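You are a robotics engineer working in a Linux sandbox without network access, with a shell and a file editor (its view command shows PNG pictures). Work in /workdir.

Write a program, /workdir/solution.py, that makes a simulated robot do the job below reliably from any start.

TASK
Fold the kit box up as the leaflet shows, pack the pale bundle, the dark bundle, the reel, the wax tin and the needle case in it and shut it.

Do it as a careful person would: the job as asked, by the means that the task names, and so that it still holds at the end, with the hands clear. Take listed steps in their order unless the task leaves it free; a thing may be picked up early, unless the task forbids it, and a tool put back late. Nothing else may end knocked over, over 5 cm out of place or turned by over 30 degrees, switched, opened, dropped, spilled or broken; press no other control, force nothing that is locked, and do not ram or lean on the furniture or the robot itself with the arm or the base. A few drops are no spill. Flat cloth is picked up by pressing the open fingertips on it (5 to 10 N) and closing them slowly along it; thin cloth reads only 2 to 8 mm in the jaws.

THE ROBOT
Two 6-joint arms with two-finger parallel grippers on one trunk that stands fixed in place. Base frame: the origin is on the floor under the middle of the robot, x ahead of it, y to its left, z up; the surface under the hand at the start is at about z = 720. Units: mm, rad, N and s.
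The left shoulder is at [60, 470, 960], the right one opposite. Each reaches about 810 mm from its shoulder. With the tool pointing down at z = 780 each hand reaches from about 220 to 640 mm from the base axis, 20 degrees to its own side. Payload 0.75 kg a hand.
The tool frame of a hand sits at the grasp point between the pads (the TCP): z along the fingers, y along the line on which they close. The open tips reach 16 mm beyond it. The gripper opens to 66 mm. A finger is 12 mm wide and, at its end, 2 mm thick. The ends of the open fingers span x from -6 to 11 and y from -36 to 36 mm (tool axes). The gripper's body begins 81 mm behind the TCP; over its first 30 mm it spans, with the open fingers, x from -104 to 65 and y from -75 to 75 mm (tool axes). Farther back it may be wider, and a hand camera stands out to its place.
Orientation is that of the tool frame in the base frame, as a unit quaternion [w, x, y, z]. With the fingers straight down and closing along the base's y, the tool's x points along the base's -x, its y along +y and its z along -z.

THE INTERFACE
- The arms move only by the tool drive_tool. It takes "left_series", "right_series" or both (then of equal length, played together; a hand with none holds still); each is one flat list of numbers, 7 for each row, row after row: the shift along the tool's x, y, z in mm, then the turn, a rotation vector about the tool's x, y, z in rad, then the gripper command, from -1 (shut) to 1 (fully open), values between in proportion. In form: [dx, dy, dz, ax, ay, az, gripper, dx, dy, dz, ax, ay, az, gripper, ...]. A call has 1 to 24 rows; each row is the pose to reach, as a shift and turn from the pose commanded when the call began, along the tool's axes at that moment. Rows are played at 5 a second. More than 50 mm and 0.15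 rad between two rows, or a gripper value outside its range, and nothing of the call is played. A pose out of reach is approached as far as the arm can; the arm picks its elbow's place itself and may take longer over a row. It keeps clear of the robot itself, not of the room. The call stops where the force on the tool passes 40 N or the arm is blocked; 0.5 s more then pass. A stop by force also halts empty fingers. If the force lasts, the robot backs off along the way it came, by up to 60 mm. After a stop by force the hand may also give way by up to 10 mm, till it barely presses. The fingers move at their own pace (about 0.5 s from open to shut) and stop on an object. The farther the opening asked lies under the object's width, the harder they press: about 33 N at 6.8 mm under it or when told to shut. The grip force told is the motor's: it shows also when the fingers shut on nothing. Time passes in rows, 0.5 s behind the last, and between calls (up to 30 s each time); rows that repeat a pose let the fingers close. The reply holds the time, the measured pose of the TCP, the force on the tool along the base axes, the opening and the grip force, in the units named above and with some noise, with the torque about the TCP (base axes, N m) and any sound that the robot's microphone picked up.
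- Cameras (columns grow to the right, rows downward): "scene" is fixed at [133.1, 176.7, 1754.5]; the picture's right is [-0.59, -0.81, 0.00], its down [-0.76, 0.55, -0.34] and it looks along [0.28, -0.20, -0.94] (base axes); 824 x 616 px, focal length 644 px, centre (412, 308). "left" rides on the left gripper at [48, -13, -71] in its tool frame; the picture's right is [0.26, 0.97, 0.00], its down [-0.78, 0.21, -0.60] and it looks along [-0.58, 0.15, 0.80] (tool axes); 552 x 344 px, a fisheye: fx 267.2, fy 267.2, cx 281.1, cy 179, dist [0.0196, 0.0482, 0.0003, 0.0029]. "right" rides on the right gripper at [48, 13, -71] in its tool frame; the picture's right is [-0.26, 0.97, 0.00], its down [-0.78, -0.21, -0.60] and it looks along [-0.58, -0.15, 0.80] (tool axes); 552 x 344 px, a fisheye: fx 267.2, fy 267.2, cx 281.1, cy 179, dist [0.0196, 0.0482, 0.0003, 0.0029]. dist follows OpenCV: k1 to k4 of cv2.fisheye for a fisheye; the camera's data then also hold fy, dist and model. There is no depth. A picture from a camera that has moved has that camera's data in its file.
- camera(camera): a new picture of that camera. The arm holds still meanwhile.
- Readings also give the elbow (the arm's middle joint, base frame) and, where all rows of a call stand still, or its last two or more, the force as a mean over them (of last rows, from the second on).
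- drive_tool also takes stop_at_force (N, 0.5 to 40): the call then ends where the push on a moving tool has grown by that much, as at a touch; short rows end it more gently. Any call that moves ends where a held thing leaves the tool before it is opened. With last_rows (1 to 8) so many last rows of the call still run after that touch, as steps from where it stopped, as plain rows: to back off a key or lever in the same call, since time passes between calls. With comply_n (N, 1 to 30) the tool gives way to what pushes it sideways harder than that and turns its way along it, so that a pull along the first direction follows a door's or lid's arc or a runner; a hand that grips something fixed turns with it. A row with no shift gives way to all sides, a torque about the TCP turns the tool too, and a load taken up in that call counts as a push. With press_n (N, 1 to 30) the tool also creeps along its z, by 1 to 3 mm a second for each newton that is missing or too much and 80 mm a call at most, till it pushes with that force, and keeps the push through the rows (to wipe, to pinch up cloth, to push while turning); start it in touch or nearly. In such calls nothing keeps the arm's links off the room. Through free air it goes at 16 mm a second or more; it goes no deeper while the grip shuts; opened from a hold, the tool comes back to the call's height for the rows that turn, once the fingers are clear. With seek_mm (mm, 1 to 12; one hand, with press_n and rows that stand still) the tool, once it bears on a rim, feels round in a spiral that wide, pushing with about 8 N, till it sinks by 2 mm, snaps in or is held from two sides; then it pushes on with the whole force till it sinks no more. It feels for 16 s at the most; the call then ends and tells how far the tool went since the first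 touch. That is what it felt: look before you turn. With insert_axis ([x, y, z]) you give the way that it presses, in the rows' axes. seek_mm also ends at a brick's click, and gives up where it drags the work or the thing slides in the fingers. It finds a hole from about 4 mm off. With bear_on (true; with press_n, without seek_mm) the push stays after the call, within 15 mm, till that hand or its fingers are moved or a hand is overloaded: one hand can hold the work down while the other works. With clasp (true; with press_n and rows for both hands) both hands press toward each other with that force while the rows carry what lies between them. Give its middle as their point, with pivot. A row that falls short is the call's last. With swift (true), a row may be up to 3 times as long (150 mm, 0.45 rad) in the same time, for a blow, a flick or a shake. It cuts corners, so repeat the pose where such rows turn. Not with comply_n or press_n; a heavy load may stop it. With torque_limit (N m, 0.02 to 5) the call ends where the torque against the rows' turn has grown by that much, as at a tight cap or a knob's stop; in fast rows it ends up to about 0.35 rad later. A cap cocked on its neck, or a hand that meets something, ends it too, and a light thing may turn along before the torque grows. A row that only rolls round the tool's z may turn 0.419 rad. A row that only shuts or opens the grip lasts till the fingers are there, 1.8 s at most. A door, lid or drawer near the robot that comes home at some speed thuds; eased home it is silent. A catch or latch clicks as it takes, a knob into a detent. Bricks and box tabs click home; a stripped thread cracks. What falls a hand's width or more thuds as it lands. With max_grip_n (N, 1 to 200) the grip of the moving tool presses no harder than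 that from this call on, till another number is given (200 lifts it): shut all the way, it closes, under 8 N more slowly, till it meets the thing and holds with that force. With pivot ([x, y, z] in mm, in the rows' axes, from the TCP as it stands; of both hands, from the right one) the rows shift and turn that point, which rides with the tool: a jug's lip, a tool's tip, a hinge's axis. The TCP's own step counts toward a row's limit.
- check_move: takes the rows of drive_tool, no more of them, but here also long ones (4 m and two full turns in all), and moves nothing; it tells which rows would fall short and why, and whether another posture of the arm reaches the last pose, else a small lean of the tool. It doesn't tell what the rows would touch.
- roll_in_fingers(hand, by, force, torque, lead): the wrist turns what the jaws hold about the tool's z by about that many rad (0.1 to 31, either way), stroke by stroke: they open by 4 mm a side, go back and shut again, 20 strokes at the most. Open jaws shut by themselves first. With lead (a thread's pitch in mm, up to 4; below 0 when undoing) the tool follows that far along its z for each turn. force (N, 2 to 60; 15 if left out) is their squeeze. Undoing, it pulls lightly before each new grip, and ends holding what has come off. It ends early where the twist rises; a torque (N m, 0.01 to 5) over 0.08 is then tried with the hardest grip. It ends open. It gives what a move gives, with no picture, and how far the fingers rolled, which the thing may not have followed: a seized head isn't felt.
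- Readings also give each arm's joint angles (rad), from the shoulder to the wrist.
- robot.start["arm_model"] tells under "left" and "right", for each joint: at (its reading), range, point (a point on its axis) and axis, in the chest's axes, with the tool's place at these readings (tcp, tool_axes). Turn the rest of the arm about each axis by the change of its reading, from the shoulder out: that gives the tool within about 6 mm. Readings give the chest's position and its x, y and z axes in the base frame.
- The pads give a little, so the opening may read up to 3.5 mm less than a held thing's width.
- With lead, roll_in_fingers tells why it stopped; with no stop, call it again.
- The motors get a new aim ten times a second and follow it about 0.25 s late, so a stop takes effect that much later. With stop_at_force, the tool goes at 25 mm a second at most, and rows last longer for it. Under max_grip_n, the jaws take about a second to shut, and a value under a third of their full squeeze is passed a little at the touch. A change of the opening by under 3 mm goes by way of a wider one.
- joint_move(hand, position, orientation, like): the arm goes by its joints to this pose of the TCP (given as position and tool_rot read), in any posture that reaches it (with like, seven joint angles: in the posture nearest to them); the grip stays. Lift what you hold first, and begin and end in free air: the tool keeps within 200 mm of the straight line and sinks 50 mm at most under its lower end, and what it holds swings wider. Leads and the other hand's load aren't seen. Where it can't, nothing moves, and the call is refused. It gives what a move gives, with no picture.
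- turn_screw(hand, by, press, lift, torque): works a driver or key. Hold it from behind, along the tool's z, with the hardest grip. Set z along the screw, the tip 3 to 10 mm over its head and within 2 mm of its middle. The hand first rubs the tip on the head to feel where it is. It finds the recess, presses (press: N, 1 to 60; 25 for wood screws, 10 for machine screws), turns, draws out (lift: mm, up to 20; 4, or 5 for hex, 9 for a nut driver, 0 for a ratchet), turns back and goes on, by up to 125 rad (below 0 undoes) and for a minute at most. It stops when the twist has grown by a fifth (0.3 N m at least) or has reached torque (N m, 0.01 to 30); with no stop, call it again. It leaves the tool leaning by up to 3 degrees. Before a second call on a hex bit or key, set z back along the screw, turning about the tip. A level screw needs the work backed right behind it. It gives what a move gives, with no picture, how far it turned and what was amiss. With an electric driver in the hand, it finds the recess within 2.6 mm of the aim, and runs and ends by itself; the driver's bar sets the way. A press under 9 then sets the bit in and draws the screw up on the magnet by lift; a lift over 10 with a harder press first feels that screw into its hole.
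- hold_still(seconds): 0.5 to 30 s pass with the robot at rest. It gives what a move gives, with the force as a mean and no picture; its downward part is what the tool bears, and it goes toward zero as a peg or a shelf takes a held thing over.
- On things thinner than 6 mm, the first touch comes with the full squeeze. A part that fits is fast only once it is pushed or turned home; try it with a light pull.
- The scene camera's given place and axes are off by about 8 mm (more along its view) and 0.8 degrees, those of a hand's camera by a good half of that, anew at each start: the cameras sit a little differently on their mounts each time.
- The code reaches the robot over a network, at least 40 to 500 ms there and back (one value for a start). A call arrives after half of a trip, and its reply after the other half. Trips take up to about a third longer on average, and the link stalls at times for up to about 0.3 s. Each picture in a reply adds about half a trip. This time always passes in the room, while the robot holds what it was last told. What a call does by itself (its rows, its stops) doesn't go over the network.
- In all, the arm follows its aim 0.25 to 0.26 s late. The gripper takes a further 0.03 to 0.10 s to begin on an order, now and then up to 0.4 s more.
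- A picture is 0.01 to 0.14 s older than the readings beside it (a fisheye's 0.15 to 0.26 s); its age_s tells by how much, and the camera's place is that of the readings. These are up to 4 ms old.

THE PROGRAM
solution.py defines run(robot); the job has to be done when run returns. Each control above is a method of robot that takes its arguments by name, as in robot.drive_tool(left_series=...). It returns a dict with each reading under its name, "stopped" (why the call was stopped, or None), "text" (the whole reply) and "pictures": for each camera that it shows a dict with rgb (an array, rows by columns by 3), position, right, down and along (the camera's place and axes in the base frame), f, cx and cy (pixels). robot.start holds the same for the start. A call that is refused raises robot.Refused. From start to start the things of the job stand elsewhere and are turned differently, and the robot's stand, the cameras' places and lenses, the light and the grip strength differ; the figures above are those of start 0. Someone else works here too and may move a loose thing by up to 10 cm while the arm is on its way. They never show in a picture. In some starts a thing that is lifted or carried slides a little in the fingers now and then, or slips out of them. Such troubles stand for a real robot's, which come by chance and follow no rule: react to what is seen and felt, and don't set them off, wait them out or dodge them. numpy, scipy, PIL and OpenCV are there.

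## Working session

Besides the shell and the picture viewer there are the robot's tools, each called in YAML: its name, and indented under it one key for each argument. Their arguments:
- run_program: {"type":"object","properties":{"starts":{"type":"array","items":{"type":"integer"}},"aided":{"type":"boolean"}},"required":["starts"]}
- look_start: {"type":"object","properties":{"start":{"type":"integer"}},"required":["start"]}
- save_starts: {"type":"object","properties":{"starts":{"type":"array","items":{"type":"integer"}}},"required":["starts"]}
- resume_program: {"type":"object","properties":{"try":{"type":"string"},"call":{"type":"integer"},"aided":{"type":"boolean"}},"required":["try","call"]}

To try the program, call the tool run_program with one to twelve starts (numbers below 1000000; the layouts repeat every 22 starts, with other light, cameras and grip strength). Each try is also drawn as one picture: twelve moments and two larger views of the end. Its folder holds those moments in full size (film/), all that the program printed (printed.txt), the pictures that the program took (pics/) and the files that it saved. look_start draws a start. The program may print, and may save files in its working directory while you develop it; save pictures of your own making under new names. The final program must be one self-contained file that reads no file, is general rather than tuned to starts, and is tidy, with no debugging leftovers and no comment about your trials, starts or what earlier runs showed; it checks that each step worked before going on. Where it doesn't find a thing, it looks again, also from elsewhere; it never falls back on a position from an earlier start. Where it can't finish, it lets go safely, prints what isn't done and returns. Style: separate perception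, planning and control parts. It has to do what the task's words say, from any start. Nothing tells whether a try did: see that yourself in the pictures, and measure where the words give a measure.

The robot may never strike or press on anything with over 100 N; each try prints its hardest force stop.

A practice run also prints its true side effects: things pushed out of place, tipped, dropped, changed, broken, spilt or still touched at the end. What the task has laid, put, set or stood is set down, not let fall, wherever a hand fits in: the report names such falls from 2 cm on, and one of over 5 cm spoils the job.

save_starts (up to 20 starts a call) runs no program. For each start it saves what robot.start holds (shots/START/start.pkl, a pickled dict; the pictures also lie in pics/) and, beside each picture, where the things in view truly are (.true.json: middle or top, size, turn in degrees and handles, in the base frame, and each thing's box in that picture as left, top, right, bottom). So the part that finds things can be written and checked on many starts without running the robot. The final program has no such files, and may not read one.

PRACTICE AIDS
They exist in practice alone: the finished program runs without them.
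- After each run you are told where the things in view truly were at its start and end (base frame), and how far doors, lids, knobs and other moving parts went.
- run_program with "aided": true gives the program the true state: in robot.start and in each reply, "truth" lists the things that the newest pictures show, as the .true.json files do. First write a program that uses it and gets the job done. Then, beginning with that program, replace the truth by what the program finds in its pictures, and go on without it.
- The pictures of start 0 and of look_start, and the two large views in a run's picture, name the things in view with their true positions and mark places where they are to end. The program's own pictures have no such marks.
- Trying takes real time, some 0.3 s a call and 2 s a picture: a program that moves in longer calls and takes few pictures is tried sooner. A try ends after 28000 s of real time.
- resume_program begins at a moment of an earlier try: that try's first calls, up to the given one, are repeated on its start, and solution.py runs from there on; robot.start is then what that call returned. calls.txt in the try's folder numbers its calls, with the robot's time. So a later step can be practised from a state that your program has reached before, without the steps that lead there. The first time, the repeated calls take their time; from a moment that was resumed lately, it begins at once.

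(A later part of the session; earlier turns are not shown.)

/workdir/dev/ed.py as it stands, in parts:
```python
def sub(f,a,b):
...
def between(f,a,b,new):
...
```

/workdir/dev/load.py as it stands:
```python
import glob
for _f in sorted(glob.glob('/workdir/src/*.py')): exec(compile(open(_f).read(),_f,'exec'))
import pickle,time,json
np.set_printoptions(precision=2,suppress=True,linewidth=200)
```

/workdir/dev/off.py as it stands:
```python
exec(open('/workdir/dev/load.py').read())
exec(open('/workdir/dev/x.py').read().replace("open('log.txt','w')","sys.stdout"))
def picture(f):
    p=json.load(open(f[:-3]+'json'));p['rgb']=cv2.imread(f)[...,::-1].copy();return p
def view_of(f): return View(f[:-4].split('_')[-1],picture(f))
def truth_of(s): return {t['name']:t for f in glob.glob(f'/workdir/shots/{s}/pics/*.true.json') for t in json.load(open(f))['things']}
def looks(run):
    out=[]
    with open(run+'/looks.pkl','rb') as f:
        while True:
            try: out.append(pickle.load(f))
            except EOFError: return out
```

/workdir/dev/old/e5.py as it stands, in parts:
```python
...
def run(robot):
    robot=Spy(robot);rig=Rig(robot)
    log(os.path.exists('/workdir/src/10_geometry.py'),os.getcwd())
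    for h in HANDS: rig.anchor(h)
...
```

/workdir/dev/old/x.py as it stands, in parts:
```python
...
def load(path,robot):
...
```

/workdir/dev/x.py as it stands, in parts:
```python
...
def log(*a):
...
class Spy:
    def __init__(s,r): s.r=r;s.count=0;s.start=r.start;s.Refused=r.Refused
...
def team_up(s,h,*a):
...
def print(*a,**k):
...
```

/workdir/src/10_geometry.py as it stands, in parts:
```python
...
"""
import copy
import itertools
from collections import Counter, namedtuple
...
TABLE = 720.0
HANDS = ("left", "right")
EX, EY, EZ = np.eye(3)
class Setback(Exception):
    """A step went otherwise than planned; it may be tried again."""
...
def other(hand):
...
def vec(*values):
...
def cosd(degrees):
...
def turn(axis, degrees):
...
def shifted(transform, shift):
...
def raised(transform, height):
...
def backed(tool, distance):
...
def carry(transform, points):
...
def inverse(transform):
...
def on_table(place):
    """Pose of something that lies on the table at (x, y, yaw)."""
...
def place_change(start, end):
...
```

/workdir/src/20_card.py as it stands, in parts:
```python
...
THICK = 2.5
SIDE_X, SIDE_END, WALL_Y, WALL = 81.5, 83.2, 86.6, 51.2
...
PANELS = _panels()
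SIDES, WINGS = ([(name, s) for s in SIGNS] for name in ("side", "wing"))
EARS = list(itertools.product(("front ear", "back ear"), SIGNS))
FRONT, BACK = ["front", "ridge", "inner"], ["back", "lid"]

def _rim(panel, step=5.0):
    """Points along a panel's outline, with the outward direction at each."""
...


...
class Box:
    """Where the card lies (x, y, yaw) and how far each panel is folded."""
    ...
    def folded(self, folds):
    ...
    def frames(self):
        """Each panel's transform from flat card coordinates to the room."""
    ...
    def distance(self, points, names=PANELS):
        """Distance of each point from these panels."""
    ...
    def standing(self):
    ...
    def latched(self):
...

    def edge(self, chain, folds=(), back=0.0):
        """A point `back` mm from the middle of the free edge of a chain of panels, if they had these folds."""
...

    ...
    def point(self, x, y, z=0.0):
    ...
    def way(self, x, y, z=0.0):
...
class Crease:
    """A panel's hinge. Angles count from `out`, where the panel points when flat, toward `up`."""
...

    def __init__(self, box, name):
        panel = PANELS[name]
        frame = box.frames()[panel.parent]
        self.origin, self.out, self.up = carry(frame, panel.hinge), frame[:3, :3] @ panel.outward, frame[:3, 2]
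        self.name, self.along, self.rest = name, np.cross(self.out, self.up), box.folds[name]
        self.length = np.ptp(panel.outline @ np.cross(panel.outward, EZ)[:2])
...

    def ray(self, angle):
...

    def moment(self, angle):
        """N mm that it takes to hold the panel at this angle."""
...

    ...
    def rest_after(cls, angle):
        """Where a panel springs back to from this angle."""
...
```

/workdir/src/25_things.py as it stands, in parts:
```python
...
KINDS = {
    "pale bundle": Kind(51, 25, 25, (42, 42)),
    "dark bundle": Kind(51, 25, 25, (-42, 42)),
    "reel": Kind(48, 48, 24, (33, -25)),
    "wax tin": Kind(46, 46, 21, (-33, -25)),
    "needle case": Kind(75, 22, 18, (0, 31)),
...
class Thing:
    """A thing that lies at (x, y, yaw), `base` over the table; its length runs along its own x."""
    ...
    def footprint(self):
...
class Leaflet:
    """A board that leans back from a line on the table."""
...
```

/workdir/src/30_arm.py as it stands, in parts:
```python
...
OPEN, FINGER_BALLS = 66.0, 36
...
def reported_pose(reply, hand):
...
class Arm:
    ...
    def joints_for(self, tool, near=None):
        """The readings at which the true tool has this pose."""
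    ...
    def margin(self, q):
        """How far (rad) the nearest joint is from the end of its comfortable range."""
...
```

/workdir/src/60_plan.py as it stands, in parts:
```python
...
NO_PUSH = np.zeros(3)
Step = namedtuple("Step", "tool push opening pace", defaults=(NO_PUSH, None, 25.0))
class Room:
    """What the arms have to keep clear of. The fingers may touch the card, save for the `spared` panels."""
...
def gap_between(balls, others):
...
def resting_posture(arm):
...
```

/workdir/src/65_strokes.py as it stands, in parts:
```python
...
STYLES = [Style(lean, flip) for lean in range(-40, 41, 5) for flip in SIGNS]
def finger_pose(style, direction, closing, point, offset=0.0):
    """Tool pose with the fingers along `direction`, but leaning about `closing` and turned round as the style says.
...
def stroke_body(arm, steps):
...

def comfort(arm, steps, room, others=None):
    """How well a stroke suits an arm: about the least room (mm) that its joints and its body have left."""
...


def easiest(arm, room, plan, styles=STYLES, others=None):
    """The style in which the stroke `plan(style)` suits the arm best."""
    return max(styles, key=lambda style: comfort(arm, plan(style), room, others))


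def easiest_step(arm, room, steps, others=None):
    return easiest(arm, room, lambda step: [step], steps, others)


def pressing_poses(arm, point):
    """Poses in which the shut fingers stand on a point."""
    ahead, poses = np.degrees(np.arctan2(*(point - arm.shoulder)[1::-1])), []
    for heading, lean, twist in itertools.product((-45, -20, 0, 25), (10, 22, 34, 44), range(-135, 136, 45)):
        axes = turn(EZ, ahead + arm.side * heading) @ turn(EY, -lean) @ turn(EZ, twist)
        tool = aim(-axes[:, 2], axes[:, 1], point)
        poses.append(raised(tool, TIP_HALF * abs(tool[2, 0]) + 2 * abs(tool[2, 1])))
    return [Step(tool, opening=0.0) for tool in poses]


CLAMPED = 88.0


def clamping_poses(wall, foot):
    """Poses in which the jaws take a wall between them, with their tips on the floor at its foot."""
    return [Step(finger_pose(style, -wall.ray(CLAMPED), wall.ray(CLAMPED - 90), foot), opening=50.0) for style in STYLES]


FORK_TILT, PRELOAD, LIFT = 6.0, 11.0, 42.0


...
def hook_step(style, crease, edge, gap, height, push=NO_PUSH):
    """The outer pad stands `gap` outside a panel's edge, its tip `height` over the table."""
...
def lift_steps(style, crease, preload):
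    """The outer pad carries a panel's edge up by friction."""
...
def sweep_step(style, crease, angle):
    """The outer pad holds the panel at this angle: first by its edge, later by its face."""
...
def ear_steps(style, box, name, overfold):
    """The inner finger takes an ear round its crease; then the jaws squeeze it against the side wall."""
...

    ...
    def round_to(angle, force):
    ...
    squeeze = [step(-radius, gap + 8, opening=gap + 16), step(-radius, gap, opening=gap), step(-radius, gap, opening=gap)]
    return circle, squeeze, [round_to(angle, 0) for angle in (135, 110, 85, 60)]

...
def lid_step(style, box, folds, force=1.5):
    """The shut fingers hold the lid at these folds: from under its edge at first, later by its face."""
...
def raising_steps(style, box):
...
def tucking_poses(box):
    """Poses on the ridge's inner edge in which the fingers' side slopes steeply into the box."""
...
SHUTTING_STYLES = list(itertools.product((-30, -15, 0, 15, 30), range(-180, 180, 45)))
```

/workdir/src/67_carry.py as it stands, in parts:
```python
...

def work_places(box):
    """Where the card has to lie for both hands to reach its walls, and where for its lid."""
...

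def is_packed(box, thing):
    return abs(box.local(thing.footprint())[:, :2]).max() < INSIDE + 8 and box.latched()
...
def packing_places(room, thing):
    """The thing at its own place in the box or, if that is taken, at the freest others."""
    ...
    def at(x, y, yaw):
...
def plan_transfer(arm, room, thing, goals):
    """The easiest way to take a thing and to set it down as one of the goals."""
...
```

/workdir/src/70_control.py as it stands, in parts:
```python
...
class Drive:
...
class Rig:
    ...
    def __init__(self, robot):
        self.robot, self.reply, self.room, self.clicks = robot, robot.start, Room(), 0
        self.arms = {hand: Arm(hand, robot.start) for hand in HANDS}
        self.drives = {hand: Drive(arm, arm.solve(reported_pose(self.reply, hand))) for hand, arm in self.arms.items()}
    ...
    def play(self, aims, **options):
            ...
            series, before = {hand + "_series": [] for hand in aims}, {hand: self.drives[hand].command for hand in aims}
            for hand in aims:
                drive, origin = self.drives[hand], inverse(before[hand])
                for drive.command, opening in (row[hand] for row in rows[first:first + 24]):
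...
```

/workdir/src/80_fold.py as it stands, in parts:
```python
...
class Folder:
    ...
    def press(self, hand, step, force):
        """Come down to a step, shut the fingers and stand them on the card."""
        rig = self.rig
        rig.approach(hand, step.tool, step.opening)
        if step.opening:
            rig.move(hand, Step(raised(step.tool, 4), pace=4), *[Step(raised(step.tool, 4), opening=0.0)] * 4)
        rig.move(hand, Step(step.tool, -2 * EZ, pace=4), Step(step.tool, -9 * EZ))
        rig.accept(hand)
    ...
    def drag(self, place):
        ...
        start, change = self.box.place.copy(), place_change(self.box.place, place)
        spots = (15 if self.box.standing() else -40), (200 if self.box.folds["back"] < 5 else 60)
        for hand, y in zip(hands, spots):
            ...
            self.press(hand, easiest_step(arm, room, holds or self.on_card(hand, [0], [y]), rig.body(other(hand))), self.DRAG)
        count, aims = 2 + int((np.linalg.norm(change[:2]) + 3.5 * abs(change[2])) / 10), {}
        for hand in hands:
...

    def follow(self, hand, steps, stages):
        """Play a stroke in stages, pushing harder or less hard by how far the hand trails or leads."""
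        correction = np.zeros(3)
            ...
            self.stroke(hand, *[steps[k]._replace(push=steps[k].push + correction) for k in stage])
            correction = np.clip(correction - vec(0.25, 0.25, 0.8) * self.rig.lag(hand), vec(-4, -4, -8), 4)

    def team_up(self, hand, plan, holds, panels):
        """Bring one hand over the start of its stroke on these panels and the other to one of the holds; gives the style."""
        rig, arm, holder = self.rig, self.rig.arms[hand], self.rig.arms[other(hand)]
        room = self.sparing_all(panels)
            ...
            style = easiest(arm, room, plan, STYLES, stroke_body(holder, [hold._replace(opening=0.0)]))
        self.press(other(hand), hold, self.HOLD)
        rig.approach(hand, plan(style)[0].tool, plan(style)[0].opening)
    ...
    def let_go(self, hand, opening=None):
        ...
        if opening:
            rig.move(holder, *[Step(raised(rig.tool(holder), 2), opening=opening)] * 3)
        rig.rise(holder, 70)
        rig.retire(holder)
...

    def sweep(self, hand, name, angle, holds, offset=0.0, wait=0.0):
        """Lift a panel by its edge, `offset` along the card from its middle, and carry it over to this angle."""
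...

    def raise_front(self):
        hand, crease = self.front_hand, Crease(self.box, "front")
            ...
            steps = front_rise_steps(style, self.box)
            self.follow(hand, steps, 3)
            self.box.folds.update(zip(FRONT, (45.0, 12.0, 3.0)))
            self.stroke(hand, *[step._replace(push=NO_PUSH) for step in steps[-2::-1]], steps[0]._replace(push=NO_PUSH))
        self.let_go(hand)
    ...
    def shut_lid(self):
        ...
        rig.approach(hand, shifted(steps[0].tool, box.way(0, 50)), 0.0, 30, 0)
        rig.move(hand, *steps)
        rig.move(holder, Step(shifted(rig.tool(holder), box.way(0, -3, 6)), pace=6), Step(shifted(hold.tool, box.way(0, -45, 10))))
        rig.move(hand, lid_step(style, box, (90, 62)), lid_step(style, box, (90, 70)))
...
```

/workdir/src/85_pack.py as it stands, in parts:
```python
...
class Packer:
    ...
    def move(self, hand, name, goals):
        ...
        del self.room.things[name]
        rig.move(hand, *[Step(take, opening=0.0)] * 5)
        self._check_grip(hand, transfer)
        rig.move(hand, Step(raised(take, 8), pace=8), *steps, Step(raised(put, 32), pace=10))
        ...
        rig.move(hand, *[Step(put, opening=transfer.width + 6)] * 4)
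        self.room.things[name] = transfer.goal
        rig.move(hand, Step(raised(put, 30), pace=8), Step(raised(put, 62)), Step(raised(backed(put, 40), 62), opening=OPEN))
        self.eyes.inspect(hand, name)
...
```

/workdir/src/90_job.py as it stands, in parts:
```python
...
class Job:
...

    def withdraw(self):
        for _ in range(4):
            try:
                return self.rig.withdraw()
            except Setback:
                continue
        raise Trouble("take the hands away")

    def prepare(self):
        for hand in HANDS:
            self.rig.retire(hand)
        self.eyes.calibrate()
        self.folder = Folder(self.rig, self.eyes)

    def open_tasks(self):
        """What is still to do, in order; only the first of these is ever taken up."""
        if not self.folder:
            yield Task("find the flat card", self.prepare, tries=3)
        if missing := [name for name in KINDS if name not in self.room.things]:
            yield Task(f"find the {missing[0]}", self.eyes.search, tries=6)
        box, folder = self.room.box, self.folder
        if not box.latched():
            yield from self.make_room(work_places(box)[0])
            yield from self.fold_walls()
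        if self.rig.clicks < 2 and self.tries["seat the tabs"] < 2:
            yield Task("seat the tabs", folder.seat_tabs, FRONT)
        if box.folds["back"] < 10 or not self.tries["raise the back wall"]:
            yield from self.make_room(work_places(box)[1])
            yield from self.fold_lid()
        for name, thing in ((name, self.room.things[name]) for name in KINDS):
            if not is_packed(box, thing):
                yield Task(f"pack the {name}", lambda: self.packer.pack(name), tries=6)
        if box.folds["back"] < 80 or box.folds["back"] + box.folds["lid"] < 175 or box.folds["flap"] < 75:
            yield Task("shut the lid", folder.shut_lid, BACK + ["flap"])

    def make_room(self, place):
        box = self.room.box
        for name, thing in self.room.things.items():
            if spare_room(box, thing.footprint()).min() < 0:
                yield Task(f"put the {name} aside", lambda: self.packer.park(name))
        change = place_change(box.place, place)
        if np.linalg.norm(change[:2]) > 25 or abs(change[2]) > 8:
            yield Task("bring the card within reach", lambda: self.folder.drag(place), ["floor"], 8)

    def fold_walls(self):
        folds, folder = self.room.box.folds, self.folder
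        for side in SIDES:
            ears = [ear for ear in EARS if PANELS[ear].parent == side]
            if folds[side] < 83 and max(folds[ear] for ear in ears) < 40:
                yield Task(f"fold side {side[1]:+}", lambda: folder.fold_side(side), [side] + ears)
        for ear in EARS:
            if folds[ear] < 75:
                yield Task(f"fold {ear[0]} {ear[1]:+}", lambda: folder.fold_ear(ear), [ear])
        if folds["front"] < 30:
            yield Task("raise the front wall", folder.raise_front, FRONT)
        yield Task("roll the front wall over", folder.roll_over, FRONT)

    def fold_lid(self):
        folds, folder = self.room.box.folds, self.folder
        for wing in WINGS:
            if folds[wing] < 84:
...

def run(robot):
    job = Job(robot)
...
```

```bash
cd /workdir; cp -r src tmp/src_040; cat > tmp/ed1.py <<'EOF'
exec(open('/workdir/dev/ed.py').read())
C='src/70_control.py';F='src/80_fold.py';S='src/65_strokes.py';J='src/90_job.py';K='src/67_carry.py';P='src/85_pack.py'
sub(C,'''                for hand in aims:
                    self.drives[hand].lose_track(self.joints(hand), reported_pose(self.reply, hand))''','''                for hand in HANDS:
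                    self.drives[hand].lose_track(self.joints(hand), reported_pose(self.reply, hand))''')
sub(C,'''        self.robot, self.reply, self.room, self.clicks = robot, robot.start, Room(), 0
''','''        self.robot, self.reply, self.room = robot, robot.start, Room()
        self.clicks, self.laden = 0, None
''')
between(C,'    def withdraw(self):',None,'''    def withdraw(self):
        """After a setback: set down what is held, let go of the card and take both hands away."""
        hands = sorted(HANDS, key=lambda hand: -self.tool(hand)[2, 3])
        if self.laden:
            self._set_down()
        for hand in hands:
            if abs(self.joints(hand) - resting_posture(self.arms[hand])).max() > 0.1:
                with contextlib.suppress(Setback):
                    self._back_off(hand)
        for hand in hands:
            self.retire(hand)

    def _set_down(self):
        hand, self.laden = self.laden, None
        self.accept(hand)
        tool = self.tool(hand)
        for drop in np.arange(6, tool[2, 3] - TABLE - 16, 6):
            if self.width(hand) < 10 or self.lag(hand)[2] > 8:
                break
            self.move(hand, Step(raised(tool, -drop), pace=6))

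    def _back_off(self, hand):
        self.accept(hand)
        tool = raised(self.tool(hand), 2)
        away = raised(backed(tool, 45), 10)
        self.move(hand, Step(tool), *[Step(tool, opening=np.clip(self.width(hand) + 12, 24, OPEN))] * 4)
        self.move(hand, Step(away, pace=8), Step(raised(away, max(0, TABLE + 150 - away[2, 3]))))
''')
sub('src/10_geometry.py','import copy\n','import contextlib\nimport copy\n')
sub(P,'''        rig.move(hand, *[Step(take, opening=0.0)] * 5)
''','''        rig.laden = hand
        rig.move(hand, *[Step(take, opening=0.0)] * 5)
''')
sub(P,'''        self.room.things[name] = transfer.goal
''','''        self.room.things[name], rig.laden = transfer.goal, None
''')

# planning
between(S,'def easiest(arm','def pressing_poses','''def easiest(arm, room, plan, styles=STYLES, others=None):
    """The style in which the stroke `plan(style)` suits the arm best."""
    return max(styles, key=lambda style: comfort(arm, plan(style), room, others))


def easiest_step(arm, room, steps, others=None):
    return easiest(arm, room, lambda step: [step], steps, others)


def plan_team(arm, holder, room, plan, holds, styles=STYLES):
    """The style of the stroke `plan(style)` and the other arm's hold that suit both arms and keep them farthest apart."""
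    def ranked(limb, options, steps_of):
        return sorted(((comfort(limb, steps_of(option), room), option) for option in options), key=lambda entry: -entry[0])

    strokes = [(ease, style, stroke_body(arm, plan(style) + [Step(raised(plan(style)[-1].tool, 60), opening=plan(style)[-1].opening)]))
               for ease, style in ranked(arm, styles, plan)[:14]]
    best = (-np.inf, None, None)
    for hold_ease, hold in ranked(holder, holds, lambda step: [step]):
        if hold_ease <= best[0]:
            break
        body = stroke_body(holder, [hold._replace(opening=0.0)])
        for ease, style, swept in strokes:
            if ease > best[0]:
                score = softest(ease, hold_ease, gap_between(swept, body).min() - 30)
                best = max(best, (score, style, hold), key=lambda entry: entry[0])
    return best[1:]


''')
sub(S,'''def comfort(arm, steps''','''def softest(*rooms):
    """A little less than the least of these, the more so the nearer the others are to it."""
    return -6 * np.logaddexp.reduce(-np.array(rooms) / 6)


def comfort(arm, steps''')
sub(S,"itertools.product((-45, -20, 0, 25), (10, 22, 34, 44), range(-135, 136, 45))","itertools.product(range(-60, 41, 20), (12, 22, 30, 37, 44), range(-150, 151, 30))")
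between(S,'def clamping_poses','FORK_TILT, PRELOAD','''def clamping_poses(wall, foot):
    """Poses in which the jaws take the upper part of a wall between them."""
    tip = foot + 28 * wall.ray(CLAMPED)
    return [Step(finger_pose(style, -wall.ray(CLAMPED), wall.ray(CLAMPED - 90), tip), opening=40.0) for style in STYLES]


''')
sub(S,'''    return circle, squeeze, [round_to(angle, 0) for angle in (135, 110, 85, 60)]''','''    return circle, squeeze, squeeze[:1] * 3 + [round_to(angle, 0) for angle in (135, 110, 85, 60)]''')
sub(S,"FORK_TILT, PRELOAD, LIFT = 6.0, 11.0, 42.0","FORK_TILT, PRELOAD, LIFT = 6.0, 12.0, 42.0")

between(K,'def work_places','def is_packed','''def flat_sides(box):
    """The side walls that are still to be folded, the nearer one first."""
    return [side for side in SIDES[::1 if cosd(box.place[2]) > 0 else -1]
            if box.folds[side] < 83 and max(box.folds[ear] for ear in ears_of(side)) < 40]


def work_places(box):
    """Where the card is still to lie so that both hands reach: its near side wall, its other walls, its lid."""
    yaw = 0.0 if cosd(box.place[2]) > 0 else 180.0
    places = [vec(x, y * cosd(yaw), yaw) for x, y in ((405, 0), (375, -15), (378, -85))]
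    return places[2 if box.latched() else 0 if ("side", -cosd(yaw)) in flat_sides(box) else 1:]


def spare_room(box, points):
    """How far points on the table lie outside the space that the card, and the fingers round it, will need."""
    places = work_places(box)
    gaps = [Box(a + share * place_change(a, b), box.folds).distance(points) - 10
            for a, b in zip([box.place] + places, places) for share in np.linspace(0, 1, 6)]
    gaps.append(Box(places[-1], box.folds).distance(points, ["flap"] + WINGS) - 30)
    gaps += [Box(place, box.folds).distance(points, FRONT + SIDES + EARS) - 30 for place in places[:-1]]
    return np.min(gaps, axis=0)


''')
sub('src/20_card.py','''def _rim(panel''','''def ears_of(name):
    return [ear for ear in EARS if PANELS[ear].parent == name]


def _rim(panel''')

# folding
sub(F,'''            rig.move(hand, Step(raised(step.tool, 4), pace=4), *[Step(raised(step.tool, 4), opening=0.0)] * 4)
''','''            rig.move(hand, Step(step.tool, pace=4), *[Step(step.tool, opening=0.0)] * 4)
''')
between(F,'        spots = (15 if','        count, aims','''        spots = (-40, 200) if not self.box.standing() else (10, 200) if self.box.folds["back"] < 8 else (-30, 50)
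        motion = on_table(place) @ inverse(on_table(start))
        holds = [[step for step in self.on_card(hand, [0], [y]) if rig.arms[hand].margin(rig.arms[hand].joints_for(motion @ step.tool)) > 0.05]
                 or self.on_card(hand, [0], [y]) for hand, y in zip(hands, spots)]
        first, second = plan_team(*(rig.arms[hand] for hand in hands), room, lambda step: [step], holds[1], holds[0])
        self.press(hands[0], first, self.DRAG)
        self.press(hands[1], second, self.DRAG)
''')
between(F,'        rig, arm, holder = self.rig, self.rig.arms[hand], self.rig.arms[other(hand)]','        self.press(other(hand), hold, self.HOLD)','''        rig = self.rig
        style, hold = plan_team(rig.arms[hand], rig.arms[other(hand)], self.sparing_all(panels), plan, holds)
''')
sub(F,'''            rig.move(holder, *[Step(raised(rig.tool(holder), 2), opening=opening)] * 3)
''','''            rig.accept(holder)
            rig.move(holder, Step(rig.tool(holder)), *[Step(rig.tool(holder), opening=opening)] * 4)
''')
between(F,'    def sweep(self, hand','    def raise_front','''    def lift_edge(self, hand, name, offset, holds):
        """Raise a flat panel by its edge, `offset` along the card from its middle, till a finger fits under it."""
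        def plan(style):
            crease = Crease(self.box, name, offset)
            return [hook_step(style, crease, crease.edge(), 6, 2)] + lift_steps(style, crease, PRELOAD)

        if self.box.folds[name] >= LIFTED:
            return
        style = self.team_up(hand, plan, holds, [name] + ears_of(name))
        for _ in range(self.CATCHES):
            if (crease := Crease(self.box, name, offset)).rest < LIFTED:
                self.catch_edge(hand, style, crease, crease.edge(), plan(style)[1:])
                self.eyes.glance(hand, [name])
        self.let_go(hand)
        if self.box.folds[name] < LIFTED:
            raise Setback("the card's edge did not come up")

    def sweep(self, hand, name, offset, holds, angle, wait=0.0):
        """Carry a lifted panel over to this angle, keep it there for a while and let it spring back."""
        crease = Crease(self.box, name, offset)

        def plan(style):
            hook = hook_step(style, crease, crease.edge(), 6, max(2, crease.edge()[2] - TABLE - 14))
            return [hook] + [sweep_step(style, crease, value) for value in (70, 110, angle)]

        style = self.team_up(hand, plan, holds, [name] + ears_of(name))
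        self.rig.move(hand, plan(style)[0])
        self.follow(hand, [sweep_step(style, crease, value) for value in [*np.linspace(crease.rest, angle, 12), *[angle] * 3]], 5)
        if wait:
            self.rig.robot.hold_still(seconds=wait)
        self.box.folds[name] = crease.rest = crease.rest_after(angle)
        back = [sweep_step(style, crease, value) for value in np.linspace(angle, crease.rest - 10, 5)[1:]]
        self.stroke(hand, *[step._replace(pace=10) for step in back[:-1]], back[-1]._replace(push=NO_PUSH))
        self.let_go(hand)

    def fold_side(self, name):
        """The hold lies in line with the lifting finger, or the card would turn."""
        hand, sign, again = self.front_hand, name[1], self.box.folds[name] > 60
        near = self.box.way(sign, 0)[0] < 0
        self.lift_edge(hand, name, 0 if near else -25, self.on_card(other(hand), [-25 * sign if near else -15 * sign], [10 * near]))
        self.sweep(hand, name, -30, self.on_card(other(hand), (-45 * sign, -20 * sign), (15, 45)), 157 + 3 * again, 6 + 6 * again)

    def fold_wing(self, name):
        hand, sign, again = self.lid_hand, name[1], self.box.folds[name] > 60
        self.lift_edge(hand, name, 25, self.on_card(other(hand), (-20 * sign, -45 * sign), (205, 220)))
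        self.sweep(hand, name, 35, self.on_card(other(hand), (-25 * sign, -50 * sign), (175, 195)), 163, 4 + 8 * again)

    def fold_flap(self):
        """The flap is folded only so far that it will spring against the front wall and hold the lid shut."""
        hand, holds = self.lid_hand, self.on_card(self.front_hand, [0], (160, 185))
        self.lift_edge(hand, "flap", 0, holds)
        self.sweep(hand, "flap", 0, holds, 103)

    def fold_ear(self, name):
        """One hand clamps the side wall, the other folds its ear."""
        side, back, again = PANELS[name].parent, name[0] == "back ear", self.box.folds[name] > 60
        hand, clamped = self.lid_hand if back else self.front_hand, self.box.folded({side: CLAMPED})
        overfold = 172 if back or again else 163
        holds = [step for y in (0, 14, 28) for step in clamping_poses(
            Crease(self.box, side), self.box.point(side[1] * SIDE_X, -y if back else y, THICK))]
        touched = [side, name] + [ear for ear in ears_of(side) if abs(self.box.folds[ear]) < 12]
        style = self.team_up(hand, lambda style: sum(ear_steps(style, clamped, name, overfold)[:2], []), holds, touched)
        circle, squeeze, retreat = ear_steps(style, clamped, name, overfold)
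        self.follow(hand, circle, 3)
        self.box.folds[name] = 94.0
        self.stroke(hand, *squeeze, *squeeze[-1:] * (1 + 10 * back))
        self.stroke(hand, *retreat)
        self.let_go(hand, 40.0)

''')
sub('src/20_card.py','''    def __init__(self, box, name):
        panel = PANELS[name]
        frame = box.frames()[panel.parent]
        self.origin, self.out, self.up = carry(frame, panel.hinge), frame[:3, :3] @ panel.outward, frame[:3, 2]
''','''    def __init__(self, box, name, offset=0.0):
        panel = PANELS[name]
        frame = box.frames()[panel.parent]
        self.origin, self.out, self.up = carry(frame, panel.hinge + offset * EY), frame[:3, :3] @ panel.outward, frame[:3, 2]
''')
sub('src/20_card.py','''    def moment(self, angle):''','''    def edge(self):
        return self.at(self.rest, self.reach)

    def moment(self, angle):''')
sub(S,"FORK_TILT, PRELOAD, LIFT = 6.0, 12.0, 42.0","FORK_TILT, PRELOAD, LIFT, LIFTED = 6.0, 12.0, 42.0, 10.0")
sub(F,'''        self.follow(hand, steps, 3)
        self.box.folds.update(back=18.0, lid=1.0)
''','''        self.box.folds.update(back=19.0, lid=10.0)
        self.follow(hand, steps, 4, 9)
''')
sub(F,'''    def follow(self, hand, steps, stages):
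        """Play a stroke in stages, pushing harder or less hard by how far the hand trails or leads."""''','''    def follow(self, hand, steps, stages, sag=np.inf):
        """Play a stroke in stages, pushing harder or less hard by how far the hand trails or leads."""''')
sub(F,'''            correction = np.clip(correction - vec(0.25''','''            if self.rig.lag(hand)[2] < -sag:
                raise Setback("the card does not give way")
            correction = np.clip(correction - vec(0.25''')
sub(F,'''        rig.move(hand, *steps)
        rig.move(holder, Step(shifted(rig.tool(holder), box.way(0, -3, 6))''','''        box.folds.update(back=60.0, lid=30.0)
        for step in steps:
            rig.move(hand, step)
            if np.linalg.norm(rig.lag(hand)) > 18:
                raise Setback("the lid does not rise freely")
        rig.move(holder, Step(shifted(rig.tool(holder), box.way(0, -3, 6))''')

between(J,'        box, folder = self.room.box, self.folder\n        if not box.latched()','def run(robot)','''        box, folder = self.room.box, self.folder
        if not box.latched():
            yield from self.fold_walls()
        if self.rig.clicks < 2 and self.tries["seat the tabs"] < 2:
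            yield Task("seat the tabs", folder.seat_tabs, FRONT)
        if box.folds["back"] < 10 or not self.tries["raise the back wall"]:
            yield from self.fold_lid()
        for name, thing in ((name, self.room.things[name]) for name in KINDS):
            if not is_packed(box, thing):
                yield Task(f"pack the {name}", lambda: self.packer.pack(name), tries=6)
        if not box.shut():
            if box.folds["back"] < 40:
                yield from self.fold_ears(EARS[2:])
            yield Task("shut the lid", folder.shut_lid, BACK + ["flap"])

    def make_room(self, within):
        box = self.room.box
        for name, thing in self.room.things.items():
            if spare_room(box, thing.footprint()).min() < 0 and not is_packed(box, thing):
                yield Task(f"put the {name} aside", lambda: self.packer.park(name))
        place = work_places(box)[0]
        change = place_change(box.place, place)
        if np.linalg.norm(change[:2]) > within or abs(change[2]) > within / 3:
            yield Task("bring the card within reach", lambda: self.folder.drag(place), ["floor"], 10)

    def fold_walls(self):
        box, folder = self.room.box, self.folder
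        for side in flat_sides(box):
            yield from self.make_room(15 if box.folds[side] < LIFTED else 25)
            yield Task(f"fold side {side[1]:+}", lambda: folder.fold_side(side), [side] + ears_of(side))
        yield from self.make_room(28)
        if box.folds["front"] < 30:
            yield from self.fold_ears(EARS)
            yield Task("raise the front wall", folder.raise_front, FRONT)
        yield Task("roll the front wall over", folder.roll_over, FRONT)

    def fold_ears(self, ears):
        """A back ear that stands out over the back wall's crease would jam it."""
        for ear in ears:
            if self.room.box.folds[ear] < (90 if ear[0] == "back ear" else 84):
                yield Task(f"fold {ear[0]} {ear[1]:+}", lambda: self.folder.fold_ear(ear), [ear], 5)

    def fold_lid(self):
        folds, folder = self.room.box.folds, self.folder
        yield from self.make_room(22)
        for wing in WINGS:
            if folds[wing] < 84:
                yield Task(f"fold wing {wing[1]:+}", lambda: folder.fold_wing(wing), [wing])
        if folds["flap"] < 40:
            yield Task("fold the flap", folder.fold_flap, ["flap"])
        yield from self.fold_ears(EARS[2:])
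        yield Task("raise the back wall", folder.lift_lid, BACK)


''')
sub('src/20_card.py','''    def edge(self, chain''','''    def shut(self):
        return self.folds["back"] > 80 and self.folds["back"] + self.folds["lid"] > 175 and self.folds["flap"] > 75

    def edge(self, chain''')
EOF
python3 tmp/ed1.py; cat >> dev/x.py <<'EOF'
_plan_team=plan_team
def plan_team(arm,holder,room,plan,holds,styles=STYLES):
    t=time.time();s,h=_plan_team(arm,holder,room,plan,holds,styles)
    log('    team %.0f/%.0f gap %.0f cpu %.0f'%(comfort(arm,plan(s),room),comfort(holder,[h],room),gap_between(stroke_body(arm,plan(s)),stroke_body(holder,[h._replace(opening=0.)])).min(),time.time()-t));return s,h
EOF
(python3 dev/dry.py 0 -v > tmp/d0.txt 2>&1 &  python3 dev/dry.py 17 -v > tmp/d17.txt 2>&1; wait); grep -v 'thing\|glance' tmp/d0.txt | cut -c1-190; tail -3 tmp/d17.txt
```

```text
--- layout 0
find the flat card         {'ml': (0.58, 4), 'hands': 99, 'rooml': 199, 'mr': (0.6, 4), 'roomr': 199} t=5 cpu 0 
find the pale bundle       {'ml': (0.42, 4), 'hands': 504, 'rooml': 199, 'trav': 209, 'mr': (0.51, 4), 'roomr': 157} t=24 cpu 1 
    right ease 45 lean 15 width 46 [ 421. -280.  120.] -> [ 376. -332.   30.]
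put the wax tin aside      {'mr': (0.54, 4), 'hands': 445, 'roomr': 62, 'trav': 61} t=48 cpu 3 
    right ease 48 lean 15 width 22 [ 273. -283. -152.] -> [ 310. -398.  210.]
put the needle case aside  {'mr': (0.52, 4), 'hands': 500, 'roomr': 57, 'trav': 66} t=67 cpu 2 
    team 50/51 gap 158 cpu 2
bring the card within reach {'mr': (0.25, 1), 'hands': 157, 'roomr': 63, 'trav': 70, 'ml': (0.22, 4), 'rooml': 63} t=95 cpu 3 
look at the card           {'ml': (0.2, 4), 'hands': 338, 'rooml': 199, 'trav': 185, 'mr': (0.7, 4), 'roomr': 199} t=109 cpu 0 
    team 27/21 gap 45 cpu 4
    right Style(lean=-20, flip=-1) holder lean 37.0 [25.  10.   3.4]
    team 36/30 gap 57 cpu 9
    right Style(lean=-15, flip=1) holder lean 30.0 [45.  45.   4.8]
fold side -1               {'ml': (0.24, 1), 'hands': 45, 'rooml': 13, 'trav': 53, 'mr': (0.21, 4), 'roomr': 30} t=180 cpu 14 
look at the card           {'ml': (0.22, 4), 'hands': 337, 'rooml': 199, 'trav': 166, 'mr': (0.34, 4), 'roomr': 199} t=195 cpu 1 
    team 34/52 gap 108 cpu 2
bring the card within reach {'mr': (0.25, 4), 'hands': 107, 'roomr': 28, 'trav': 70, 'ml': (0.38, 4), 'rooml': 63} t=226 cpu 3 
look at the card           {'ml': (0.29, 4), 'hands': 258, 'rooml': 199, 'trav': 172, 'mr': (0.38, 4), 'roomr': 199} t=239 cpu 1 
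    team 16/31 gap 57 cpu 2
    right Style(lean=35, flip=-1) holder lean 22.0 [-15.   -0.    4.1]
    team 18/33 gap 70 cpu 6
    right Style(lean=30, flip=-1) holder lean 30.0 [-20.   45.    4.3]
fold side +1               {'ml': (0.32, 1), 'hands': 57, 'rooml': 18, 'trav': 53, 'mr': (0.14, 1), 'roomr': 17} t=323 cpu 9 
look at the card           {'ml': (0.86, 2), 'hands': 402, 'rooml': 199, 'trav': 173, 'mr': (0.81, 1), 'roomr': 199} t=339 cpu 0 
    team 13/19 gap 39 cpu 3
    right Style(lean=15, flip=1) holder lean 40.0 [-82.6  24.4  33.2]
fold front ear -1          {'ml': (0.16, 4), 'hands': 39, 'rooml': 26, 'trav': 50, 'mr': (0.22, 4), 'roomr': 7} t=380 cpu 3 BAD
look at the card           {'ml': (0.86, 2), 'hands': 261, 'rooml': 199, 'trav': 172, 'mr': (0.36, 4), 'roomr': 199} t=396 cpu 0 
    team 39/31 gap 61 cpu 1
    right Style(lean=-35, flip=-1) holder lean 35.0 [82.6 24.1 32.9]
fold front ear +1          {'ml': (0.24, 1), 'hands': 61, 'rooml': 38, 'trav': 50, 'mr': (0.34, 1), 'roomr': 38} t=437 cpu 1 
look at the card           {'ml': (0.86, 2), 'hands': 261, 'rooml': 199, 'trav': 172, 'mr': (0.36, 4), 'roomr': 199} t=452 cpu 0 
    team 14/9 gap 39 cpu 3
    left Style(lean=-15, flip=-1) holder lean 40.0 [-82.6 -24.4  33.2]
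fold back ear -1           {'mr': (0.19, 4), 'hands': 39, 'roomr': 26, 'trav': 50, 'ml': (0.26, 4), 'rooml': 10} t=496 cpu 3 BAD
look at the card           {'ml': (0.86, 2), 'hands': 261, 'rooml': 199, 'trav': 171, 'mr': (0.38, 4), 'roomr': 199} t=511 cpu 0 
    team 34/27 gap 60 cpu 1
    left Style(lean=40, flip=-1) holder lean 30.0 [ 82.6 -23.9  32.6]
fold back ear +1           {'mr': (0.29, 1), 'hands': 60, 'roomr': 51, 'trav': 50, 'ml': (0.3, 1), 'rooml': 34} t=555 cpu 2 
look at the card           {'ml': (0.86, 2), 'hands': 277, 'rooml': 199, 'trav': 172, 'mr': (0.55, 4), 'roomr': 199} t=573 cpu 0 
    team 34/19 gap 46 cpu 6
    right Style(lean=-25, flip=-1) holder lean 30.0 [ 0.  25.   4.8]
raise the front wall       {'ml': (0.33, 1), 'hands': 47, 'rooml': 27, 'trav': 41, 'mr': (0.26, 1), 'roomr': 34} t=616 cpu 7 
look at the card           {'ml': (0.86, 2), 'hands': 256, 'rooml': 199, 'trav': 136, 'mr': (0.52, 4), 'roomr': 199} t=634 cpu 0 
    team 26/11 gap 51 cpu 4
    right Style(lean=0, flip=1) holder lean 30.0 [ 0.  60.   3.2]
roll the front wall over   {'ml': (0.33, 4), 'hands': 51, 'rooml': 27, 'trav': 30, 'mr': (0.36, 1), 'roomr': 18} t=676 cpu 5 
look at the card           {'ml': (0.86, 2), 'hands': 233, 'rooml': 199, 'trav': 168, 'mr': (0.27, 4), 'roomr': 199} t=691 cpu 0 
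seat the tabs              {'mr': (0.53, 1), 'hands': 287, 'roomr': 83, 'trav': 70} t=707 cpu 0 
look at the card           {'ml': (0.86, 2), 'hands': 233, 'rooml': 199, 'trav': 168, 'mr': (0.27, 4), 'roomr': 199} t=723 cpu 0 
    team 34/51 gap 107 cpu 2
bring the card within reach {'mr': (0.28, 1), 'hands': 107, 'roomr': 36, 'trav': 60, 'ml': (0.4, 4), 'rooml': 63} t=748 cpu 2 
look at the card           {'ml': (0.79, 4), 'hands': 294, 'rooml': 199, 'trav': 168, 'mr': (0.58, 4), 'roomr': 199} t=765 cpu 0 
    team 17/9 gap 43 cpu 2
    left Style(lean=35, flip=1) holder lean 37.0 [ 20.  205.    5.1]
    team 18/16 gap 69 cpu 3
    left Style(lean=35, flip=1) holder lean 30.0 [ 25.  175.    4.8]
fold wing -1               {'mr': (0.08, 1), 'hands': 29, 'roomr': 12, 'trav': 54, 'ml': (0.17, 4), 'rooml': 11} t=841 cpu 7 BAD
look at the card           {'ml': (0.75, 4), 'hands': 294, 'rooml': 199, 'trav': 168, 'mr': (0.58, 4), 'roomr': 199} t=859 cpu 0 
    team 31/13 gap 72 cpu 3
    left Style(lean=-30, flip=-1) holder lean 37.0 [-20.  205.    5.3]
    team 39/23 gap 63 cpu 4
    left Style(lean=-25, flip=-1) holder lean 30.0 [-25.  175.    4.8]
fold wing +1               {'mr': (0.13, 4), 'hands': 63, 'roomr': 17, 'trav': 56, 'ml': (0.33, 1), 'rooml': 23} t=934 cpu 9 
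look at the card           {'ml': (0.46, 4), 'hands': 294, 'rooml': 199, 'trav': 168, 'mr': (0.58, 4), 'roomr': 199} t=954 cpu 0 
    team 41/21 gap 72 cpu 2
    left Style(lean=25, flip=1) holder lean 30.0 [ -0.  160.    4.3]
    team 31/21 gap 58 cpu 2
    left Style(lean=30, flip=1) holder lean 30.0 [ -0.  160.    4.3]
fold the flap              {'mr': (0.18, 1), 'hands': 59, 'roomr': 22, 'trav': 56, 'ml': (0.33, 1), 'rooml': 25} t=1018 cpu 5 
look at the card           {'ml': (0.23, 4), 'hands': 294, 'rooml': 175, 'trav': 159, 'mr': (0.58, 4), 'roomr': 199} t=1037 cpu 0 
    team 2/40 gap 76 cpu 5
    left Style(lean=-15, flip=1) holder lean 12.0 [0.  0.  3.3]
raise the back wall        {'mr': (0.42, 1), 'hands': 76, 'roomr': 36, 'trav': 61, 'ml': (0.02, 4), 'rooml': 6} t=1074 cpu 5 
look at the card           {'ml': (0.66, 4), 'hands': 294, 'rooml': 119, 'trav': 66, 'mr': (0.58, 4), 'roomr': 199} t=1092 cpu 0 
    left ease 49 lean 15 width 25 [351. 385. 148.] -> [346. 392. 180.]
    left ease -6 lean 15 width 25 [346. 392. 180.] -> [416. -43. 270.]
pack the pale bundle       {'ml': (0.06, 1), 'hands': 264, 'rooml': 12, 'trav': 49} t=1136 cpu 5 
    left ease 2 lean 15 width 25 [626. 314. 237.] -> [340. -43.  90.]
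pack the dark bundle       {'ml': (0.07, 1), 'hands': 195, 'rooml': 13, 'trav': 40} t=1165 cpu 2 
    right ease 12 lean 15 width 48 [ 516. -279.  160.] -> [ 411. -114.  135.]
pack the reel              {'mr': (0.33, 1), 'hands': 339, 'roomr': 48, 'trav': 58} t=1187 cpu 6 
    right ease 15 lean 0 width 46 [ 376. -332.   40.] -> [ 345. -114.  405.]
pack the wax tin           {'mr': (0.35, 4), 'hands': 331, 'roomr': 38, 'trav': 63} t=1208 cpu 4 
    right ease 2 lean 0 width 22 [ 310. -398.  210.] -> [378. -58. 270.]
pack the needle case       {'mr': (0.17, 4), 'hands': 251, 'roomr': 55, 'trav': 69} t=1233 cpu 1 
shut the lid               {'mr': (0.38, 1), 'hands': 77, 'roomr': 21, 'trav': 48, 'ml': (0.25, 1), 'rooml': -30} t=1292 cpu 2 BAD
look at the card           {'ml': (0.33, 2), 'hands': 187, 'rooml': 170, 'trav': 166, 'mr': (0.58, 4), 'roomr': 199} t=1315 cpu 0 
DONE t=0
t=1315
look at the card           {'ml': (0.44, 4), 'hands': 188, 'rooml': 199, 'trav': 165, 'mr': (0.34, 2), 'roomr': 169} t=1390 cpu 0 
DONE t=0
t=1390
```

```bash
cd /workdir; cat > tmp/s4.py <<'EOF'
exec(open('/workdir/dev/off.py').read())
class R: count=0;Refused=Exception
R.start=pickle.load(open('shots/0/start.pkl','rb'));job=Job(R);room=job.room;room.leaflet=Leaflet(vec(600,-600),vec(600,600))
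class Got(Exception): pass
def team_up(s,hand,plan,holds,panels):
    arm,holder=s.rig.arms[hand],s.rig.arms[other(hand)];r=s.sparing_all(panels);st,h=_plan_team(arm,holder,r,plan,holds)
    raise Got('%3.0f/%3.0f/%3.0f'%(comfort(arm,plan(st),r),comfort(holder,[h],r),gap_between(stroke_body(arm,plan(st)+[Step(raised(plan(st)[-1].tool,60),opening=plan(st)[-1].opening)]),stroke_body(holder,[h._replace(opening=0.)])).min()-30))
Folder.team_up=team_up
def score(p,F,f,*a):
    room.box=Box((*p,0),F);fo=Folder(job.rig,job.eyes)
    try: getattr(fo,f)(*a)
    except Got as g: return str(g)
S2=dict.fromkeys(SIDES,89);E={**S2,**dict.fromkeys(EARS,95)};UP={**E,**dict.fromkeys(FRONT,90)};W={**UP,**dict.fromkeys(WINGS,88)}
def shut(p):
    box=room.box=Box((*p,0),{**W,'flap':53,'back':20,'lid':12});arm,helper=job.rig.arms['left'],job.rig.arms['right']
    plan=lambda style:raising_steps(style, box) + [lid_step(style, box, (90, 80))]
    st,t=_plan_team(arm,helper,room,plan,tucking_poses(box),SHUTTING_STYLES)
    return '%3.0f/%3.0f/%3.0f'%(comfort(arm,plan(st),room),comfort(helper,[t],room),gap_between(stroke_body(arm,plan(st)),stroke_body(helper,[t])).min()-30)
def pack(p):
    box=room.box=Box((*p,0),{**W,'flap':53,'back':20,'lid':12});room.things={};out=[]
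    for n,h in (('pale bundle','left'),('dark bundle','left'),('reel','right'),('wax tin','right'),('needle case','right')):
        t=Thing(n,(400,380 if h=='left' else -330,30));tr=plan_transfer(job.rig.arms[h],room,t,packing_places(room,t));out.append('%2.0f'%tr.ease);room.things[n]=tr.goal
    room.things={};return ','.join(out)
T={'a near catch':lambda p:score(p,{},'fold_side',('side',-1)),'a near sweep':lambda p:score(p,{('side',-1):17},'fold_side',('side',-1)),
'b far catch':lambda p:score(p,{('side',-1):89},'fold_side',('side',1)),'b far sweep':lambda p:score(p,{('side',-1):89,('side',1):17},'fold_side',('side',1)),
'b fe-':lambda p:score(p,{**S2,**dict.fromkeys(EARS,-20)},'fold_ear',EARS[0]),'b be-':lambda p:score(p,{**E,EARS[2]:-20,EARS[3]:-20},'fold_ear',EARS[2]),
'b fe+':lambda p:score(p,{**S2,**dict.fromkeys(EARS,-20),EARS[0]:94},'fold_ear',EARS[1]),'b be+':lambda p:score(p,{**E,EARS[3]:-20},'fold_ear',EARS[3]),
'b front':lambda p:score(p,E,'raise_front'),'b roll':lambda p:score(p,{**E,'front':44},'roll_over'),
'c w- catch':lambda p:score(p,UP,'fold_wing',WINGS[0]),'c w- sweep':lambda p:score(p,{**UP,WINGS[0]:17},'fold_wing',WINGS[0]),
'c w+ catch':lambda p:score(p,{**UP,WINGS[0]:88},'fold_wing',WINGS[1]),'c w+ sweep':lambda p:score(p,{**UP,WINGS[0]:88,WINGS[1]:17},'fold_wing',WINGS[1]),
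'c flap':lambda p:score(p,{**W,'flap':17},'fold_flap'),
'd lift':lambda p:score(p,{**W,'flap':53},'lift_lid'),'d shut':shut,'d pack':pack,'d be-':lambda p:score(p,{**W,'flap':53,EARS[2]:80},'fold_ear',EARS[2]),'d be+':lambda p:score(p,{**W,'flap':53,EARS[3]:80},'fold_ear',EARS[3])}
xs,ys=eval(sys.argv[2])
for k,f in T.items():
    if k.startswith(sys.argv[1]):
        print(k,xs)
        for y in ys: print('  y%4d'%y,' | '.join(f((x,y)) for x in xs),flush=True)
EOF
(python3 tmp/s4.py b '(375,388,400),(-15,10)' > tmp/sb.txt 2>&1; python3 tmp/s4.py d '(375,395,415),(-85,-55,-25)' > tmp/sd.txt 2>&1 ) & python3 tmp/s4.py c '(375,395,415),(-85,-115,-145)' > tmp/sc.txt 2>&1; wait; cat tmp/sb.txt tmp/sc.txt tmp/sd.txt
```

```text
b far catch (375, 388, 400)
  y -15  16/ 30/ 23 |  12/ 30/ 23 |   7/ 29/ 24
  y  10  10/ 28/ 24 |   5/ 30/ 25 |   0/ 30/ 25
b far sweep (375, 388, 400)
  y -15  18/ 33/ 34 |  14/ 31/ 38 |  10/ 31/ 39
  y  10  12/ 34/ 36 |   7/ 34/ 38 |   3/ 33/ 39
b fe- (375, 388, 400)
  y -15  14/ 19/  9 |  23/ 21/  9 |  29/ 33/ 28
  y  10  15/ 22/  9 |  21/ 26/ 28 |  28/ 29/ 28
b be- (375, 388, 400)
  y -15  15/ 10/  9 |  24/ 10/  9 |  27/ 26/ 27
  y  10  14/  9/  9 |  23/  9/  9 |  29/ 29/ 27
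b fe+ (375, 388, 400)
  y -15  40/ 30/ 31 |  38/ 27/ 31 |  35/ 23/ 31
  y  10  37/ 34/ 31 |  35/ 32/ 31 |  32/ 29/ 31
b be+ (375, 388, 400)
  y -15  32/ 27/ 30 |  31/ 26/ 30 |  28/ 24/ 30
  y  10  34/ 25/ 30 |  32/ 22/ 30 |  34/ 20/ 29
b front (375, 388, 400)
  y -15  34/ 20/ 16 |  33/ 17/ 17 |  36/ 18/ 18
  y  10  36/ 18/ 18 |  39/ 19/ 18 |  45/ 19/ 18
b roll (375, 388, 400)
  y -15  34/ 11/ 21 |  33/ 12/ 22 |  32/ 13/ 22
  y  10  32/ 13/ 22 |  33/ 14/ 22 |  31/ 14/ 22
c w- catch (375, 395, 415)
  y -85  17/ 10/  8 |  18/  5/  6 |  23/ -3/  5
  y-115  14/ 14/ 19 |  28/  7/ 11 |  33/  4/  7
  y-145  19/ 11/ 26 |  21/ 14/ 14 |  26/ 11/ 14
c w- sweep (375, 395, 415)
  y -85  17/ 16/ 37 |  18/ 16/ 31 |  35/  3/ 14
  y-115  15/ 24/ 37 |  23/ 16/ 19 |  28/ 10/ 19
  y-145  19/ 21/ 19 |  29/ 25/ 16 |  35/ 21/ 14
c w+ catch (375, 395, 415)
  y -85  31/ 13/ 26 |  30/ 14/ 27 |  27/ 10/ 28
  y-115  30/ 22/ 28 |  28/ 19/ 27 |  24/ 16/ 26
  y-145  28/ 25/ 25 |  25/ 23/ 27 |  20/ 22/ 25
c w+ sweep (375, 395, 415)
  y -85  40/ 24/ 29 |  30/ 21/ 38 |  28/ 17/ 39
  y-115  38/ 25/ 46 |  34/ 22/ 47 |  28/ 22/ 32
  y-145  35/ 30/ 32 |  30/ 29/ 34 |  22/ 27/ 35
c flap (375, 395, 415)
  y -85  31/ 21/ 27 |  30/ 18/ 30 |  38/ 16/ 26
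  y-115  30/ 26/ 29 |  28/ 25/ 29 |  34/ 23/ 23
  y-145  38/ 25/ 34 |  34/ 25/ 34 |  37/ 25/ 25
d lift (375, 395, 415)
  y -85   1/ 40/ 46 |   5/ 39/ 46 |  -7/ 39/ 47
  y -55  30/ 40/ 47 |  24/ 38/ 46 |  13/ 36/ 46
  y -25  37/ 37/ 47 |  41/ 35/ 47 |  34/ 32/ 56
d shut (375, 395, 415)
  y -85  38/ 49/ 47 |  35/ 46/ 47 |  32/ 42/ 47
  y -55  45/ 47/ 47 |  42/ 43/ 47 |  38/ 50/ 42
  y -25  46/ 43/ 47 |  46/ 50/ 41 |  44/ 46/ 41
d pack (375, 395, 415)
  y -85 -1, 6,12,13, 3 | -3, 5,12,13, 3 | -7, 4,12,13, 2
  y -55  4, 7,12,13, 2 |  2, 6,11,13, 2 | -2, 6, 9,13, 0
  y -25  6,10, 9,13, 0 |  5, 9, 7,12,-3 |  4, 8, 7,12,-4
d be- (375, 395, 415)
  y -85  21/ 21/ 20 |  25/ 22/ 20 |  21/ 22/ 30
  y -55  25/ 21/ 13 |  31/ 15/ 18 |  28/ 21/ 20
  y -25  30/  9/ 18 |  36/  9/ 18 |  33/ 16/ 18
d be+ (375, 395, 415)
  y -85  16/ 28/ 30 |  11/ 28/ 30 |   3/ 27/ 30
  y -55  21/ 28/ 27 |  18/ 27/ 27 |  12/ 25/ 30
  y -25  24/ 27/ 27 |  22/ 25/ 27 |  19/ 22/ 27
```

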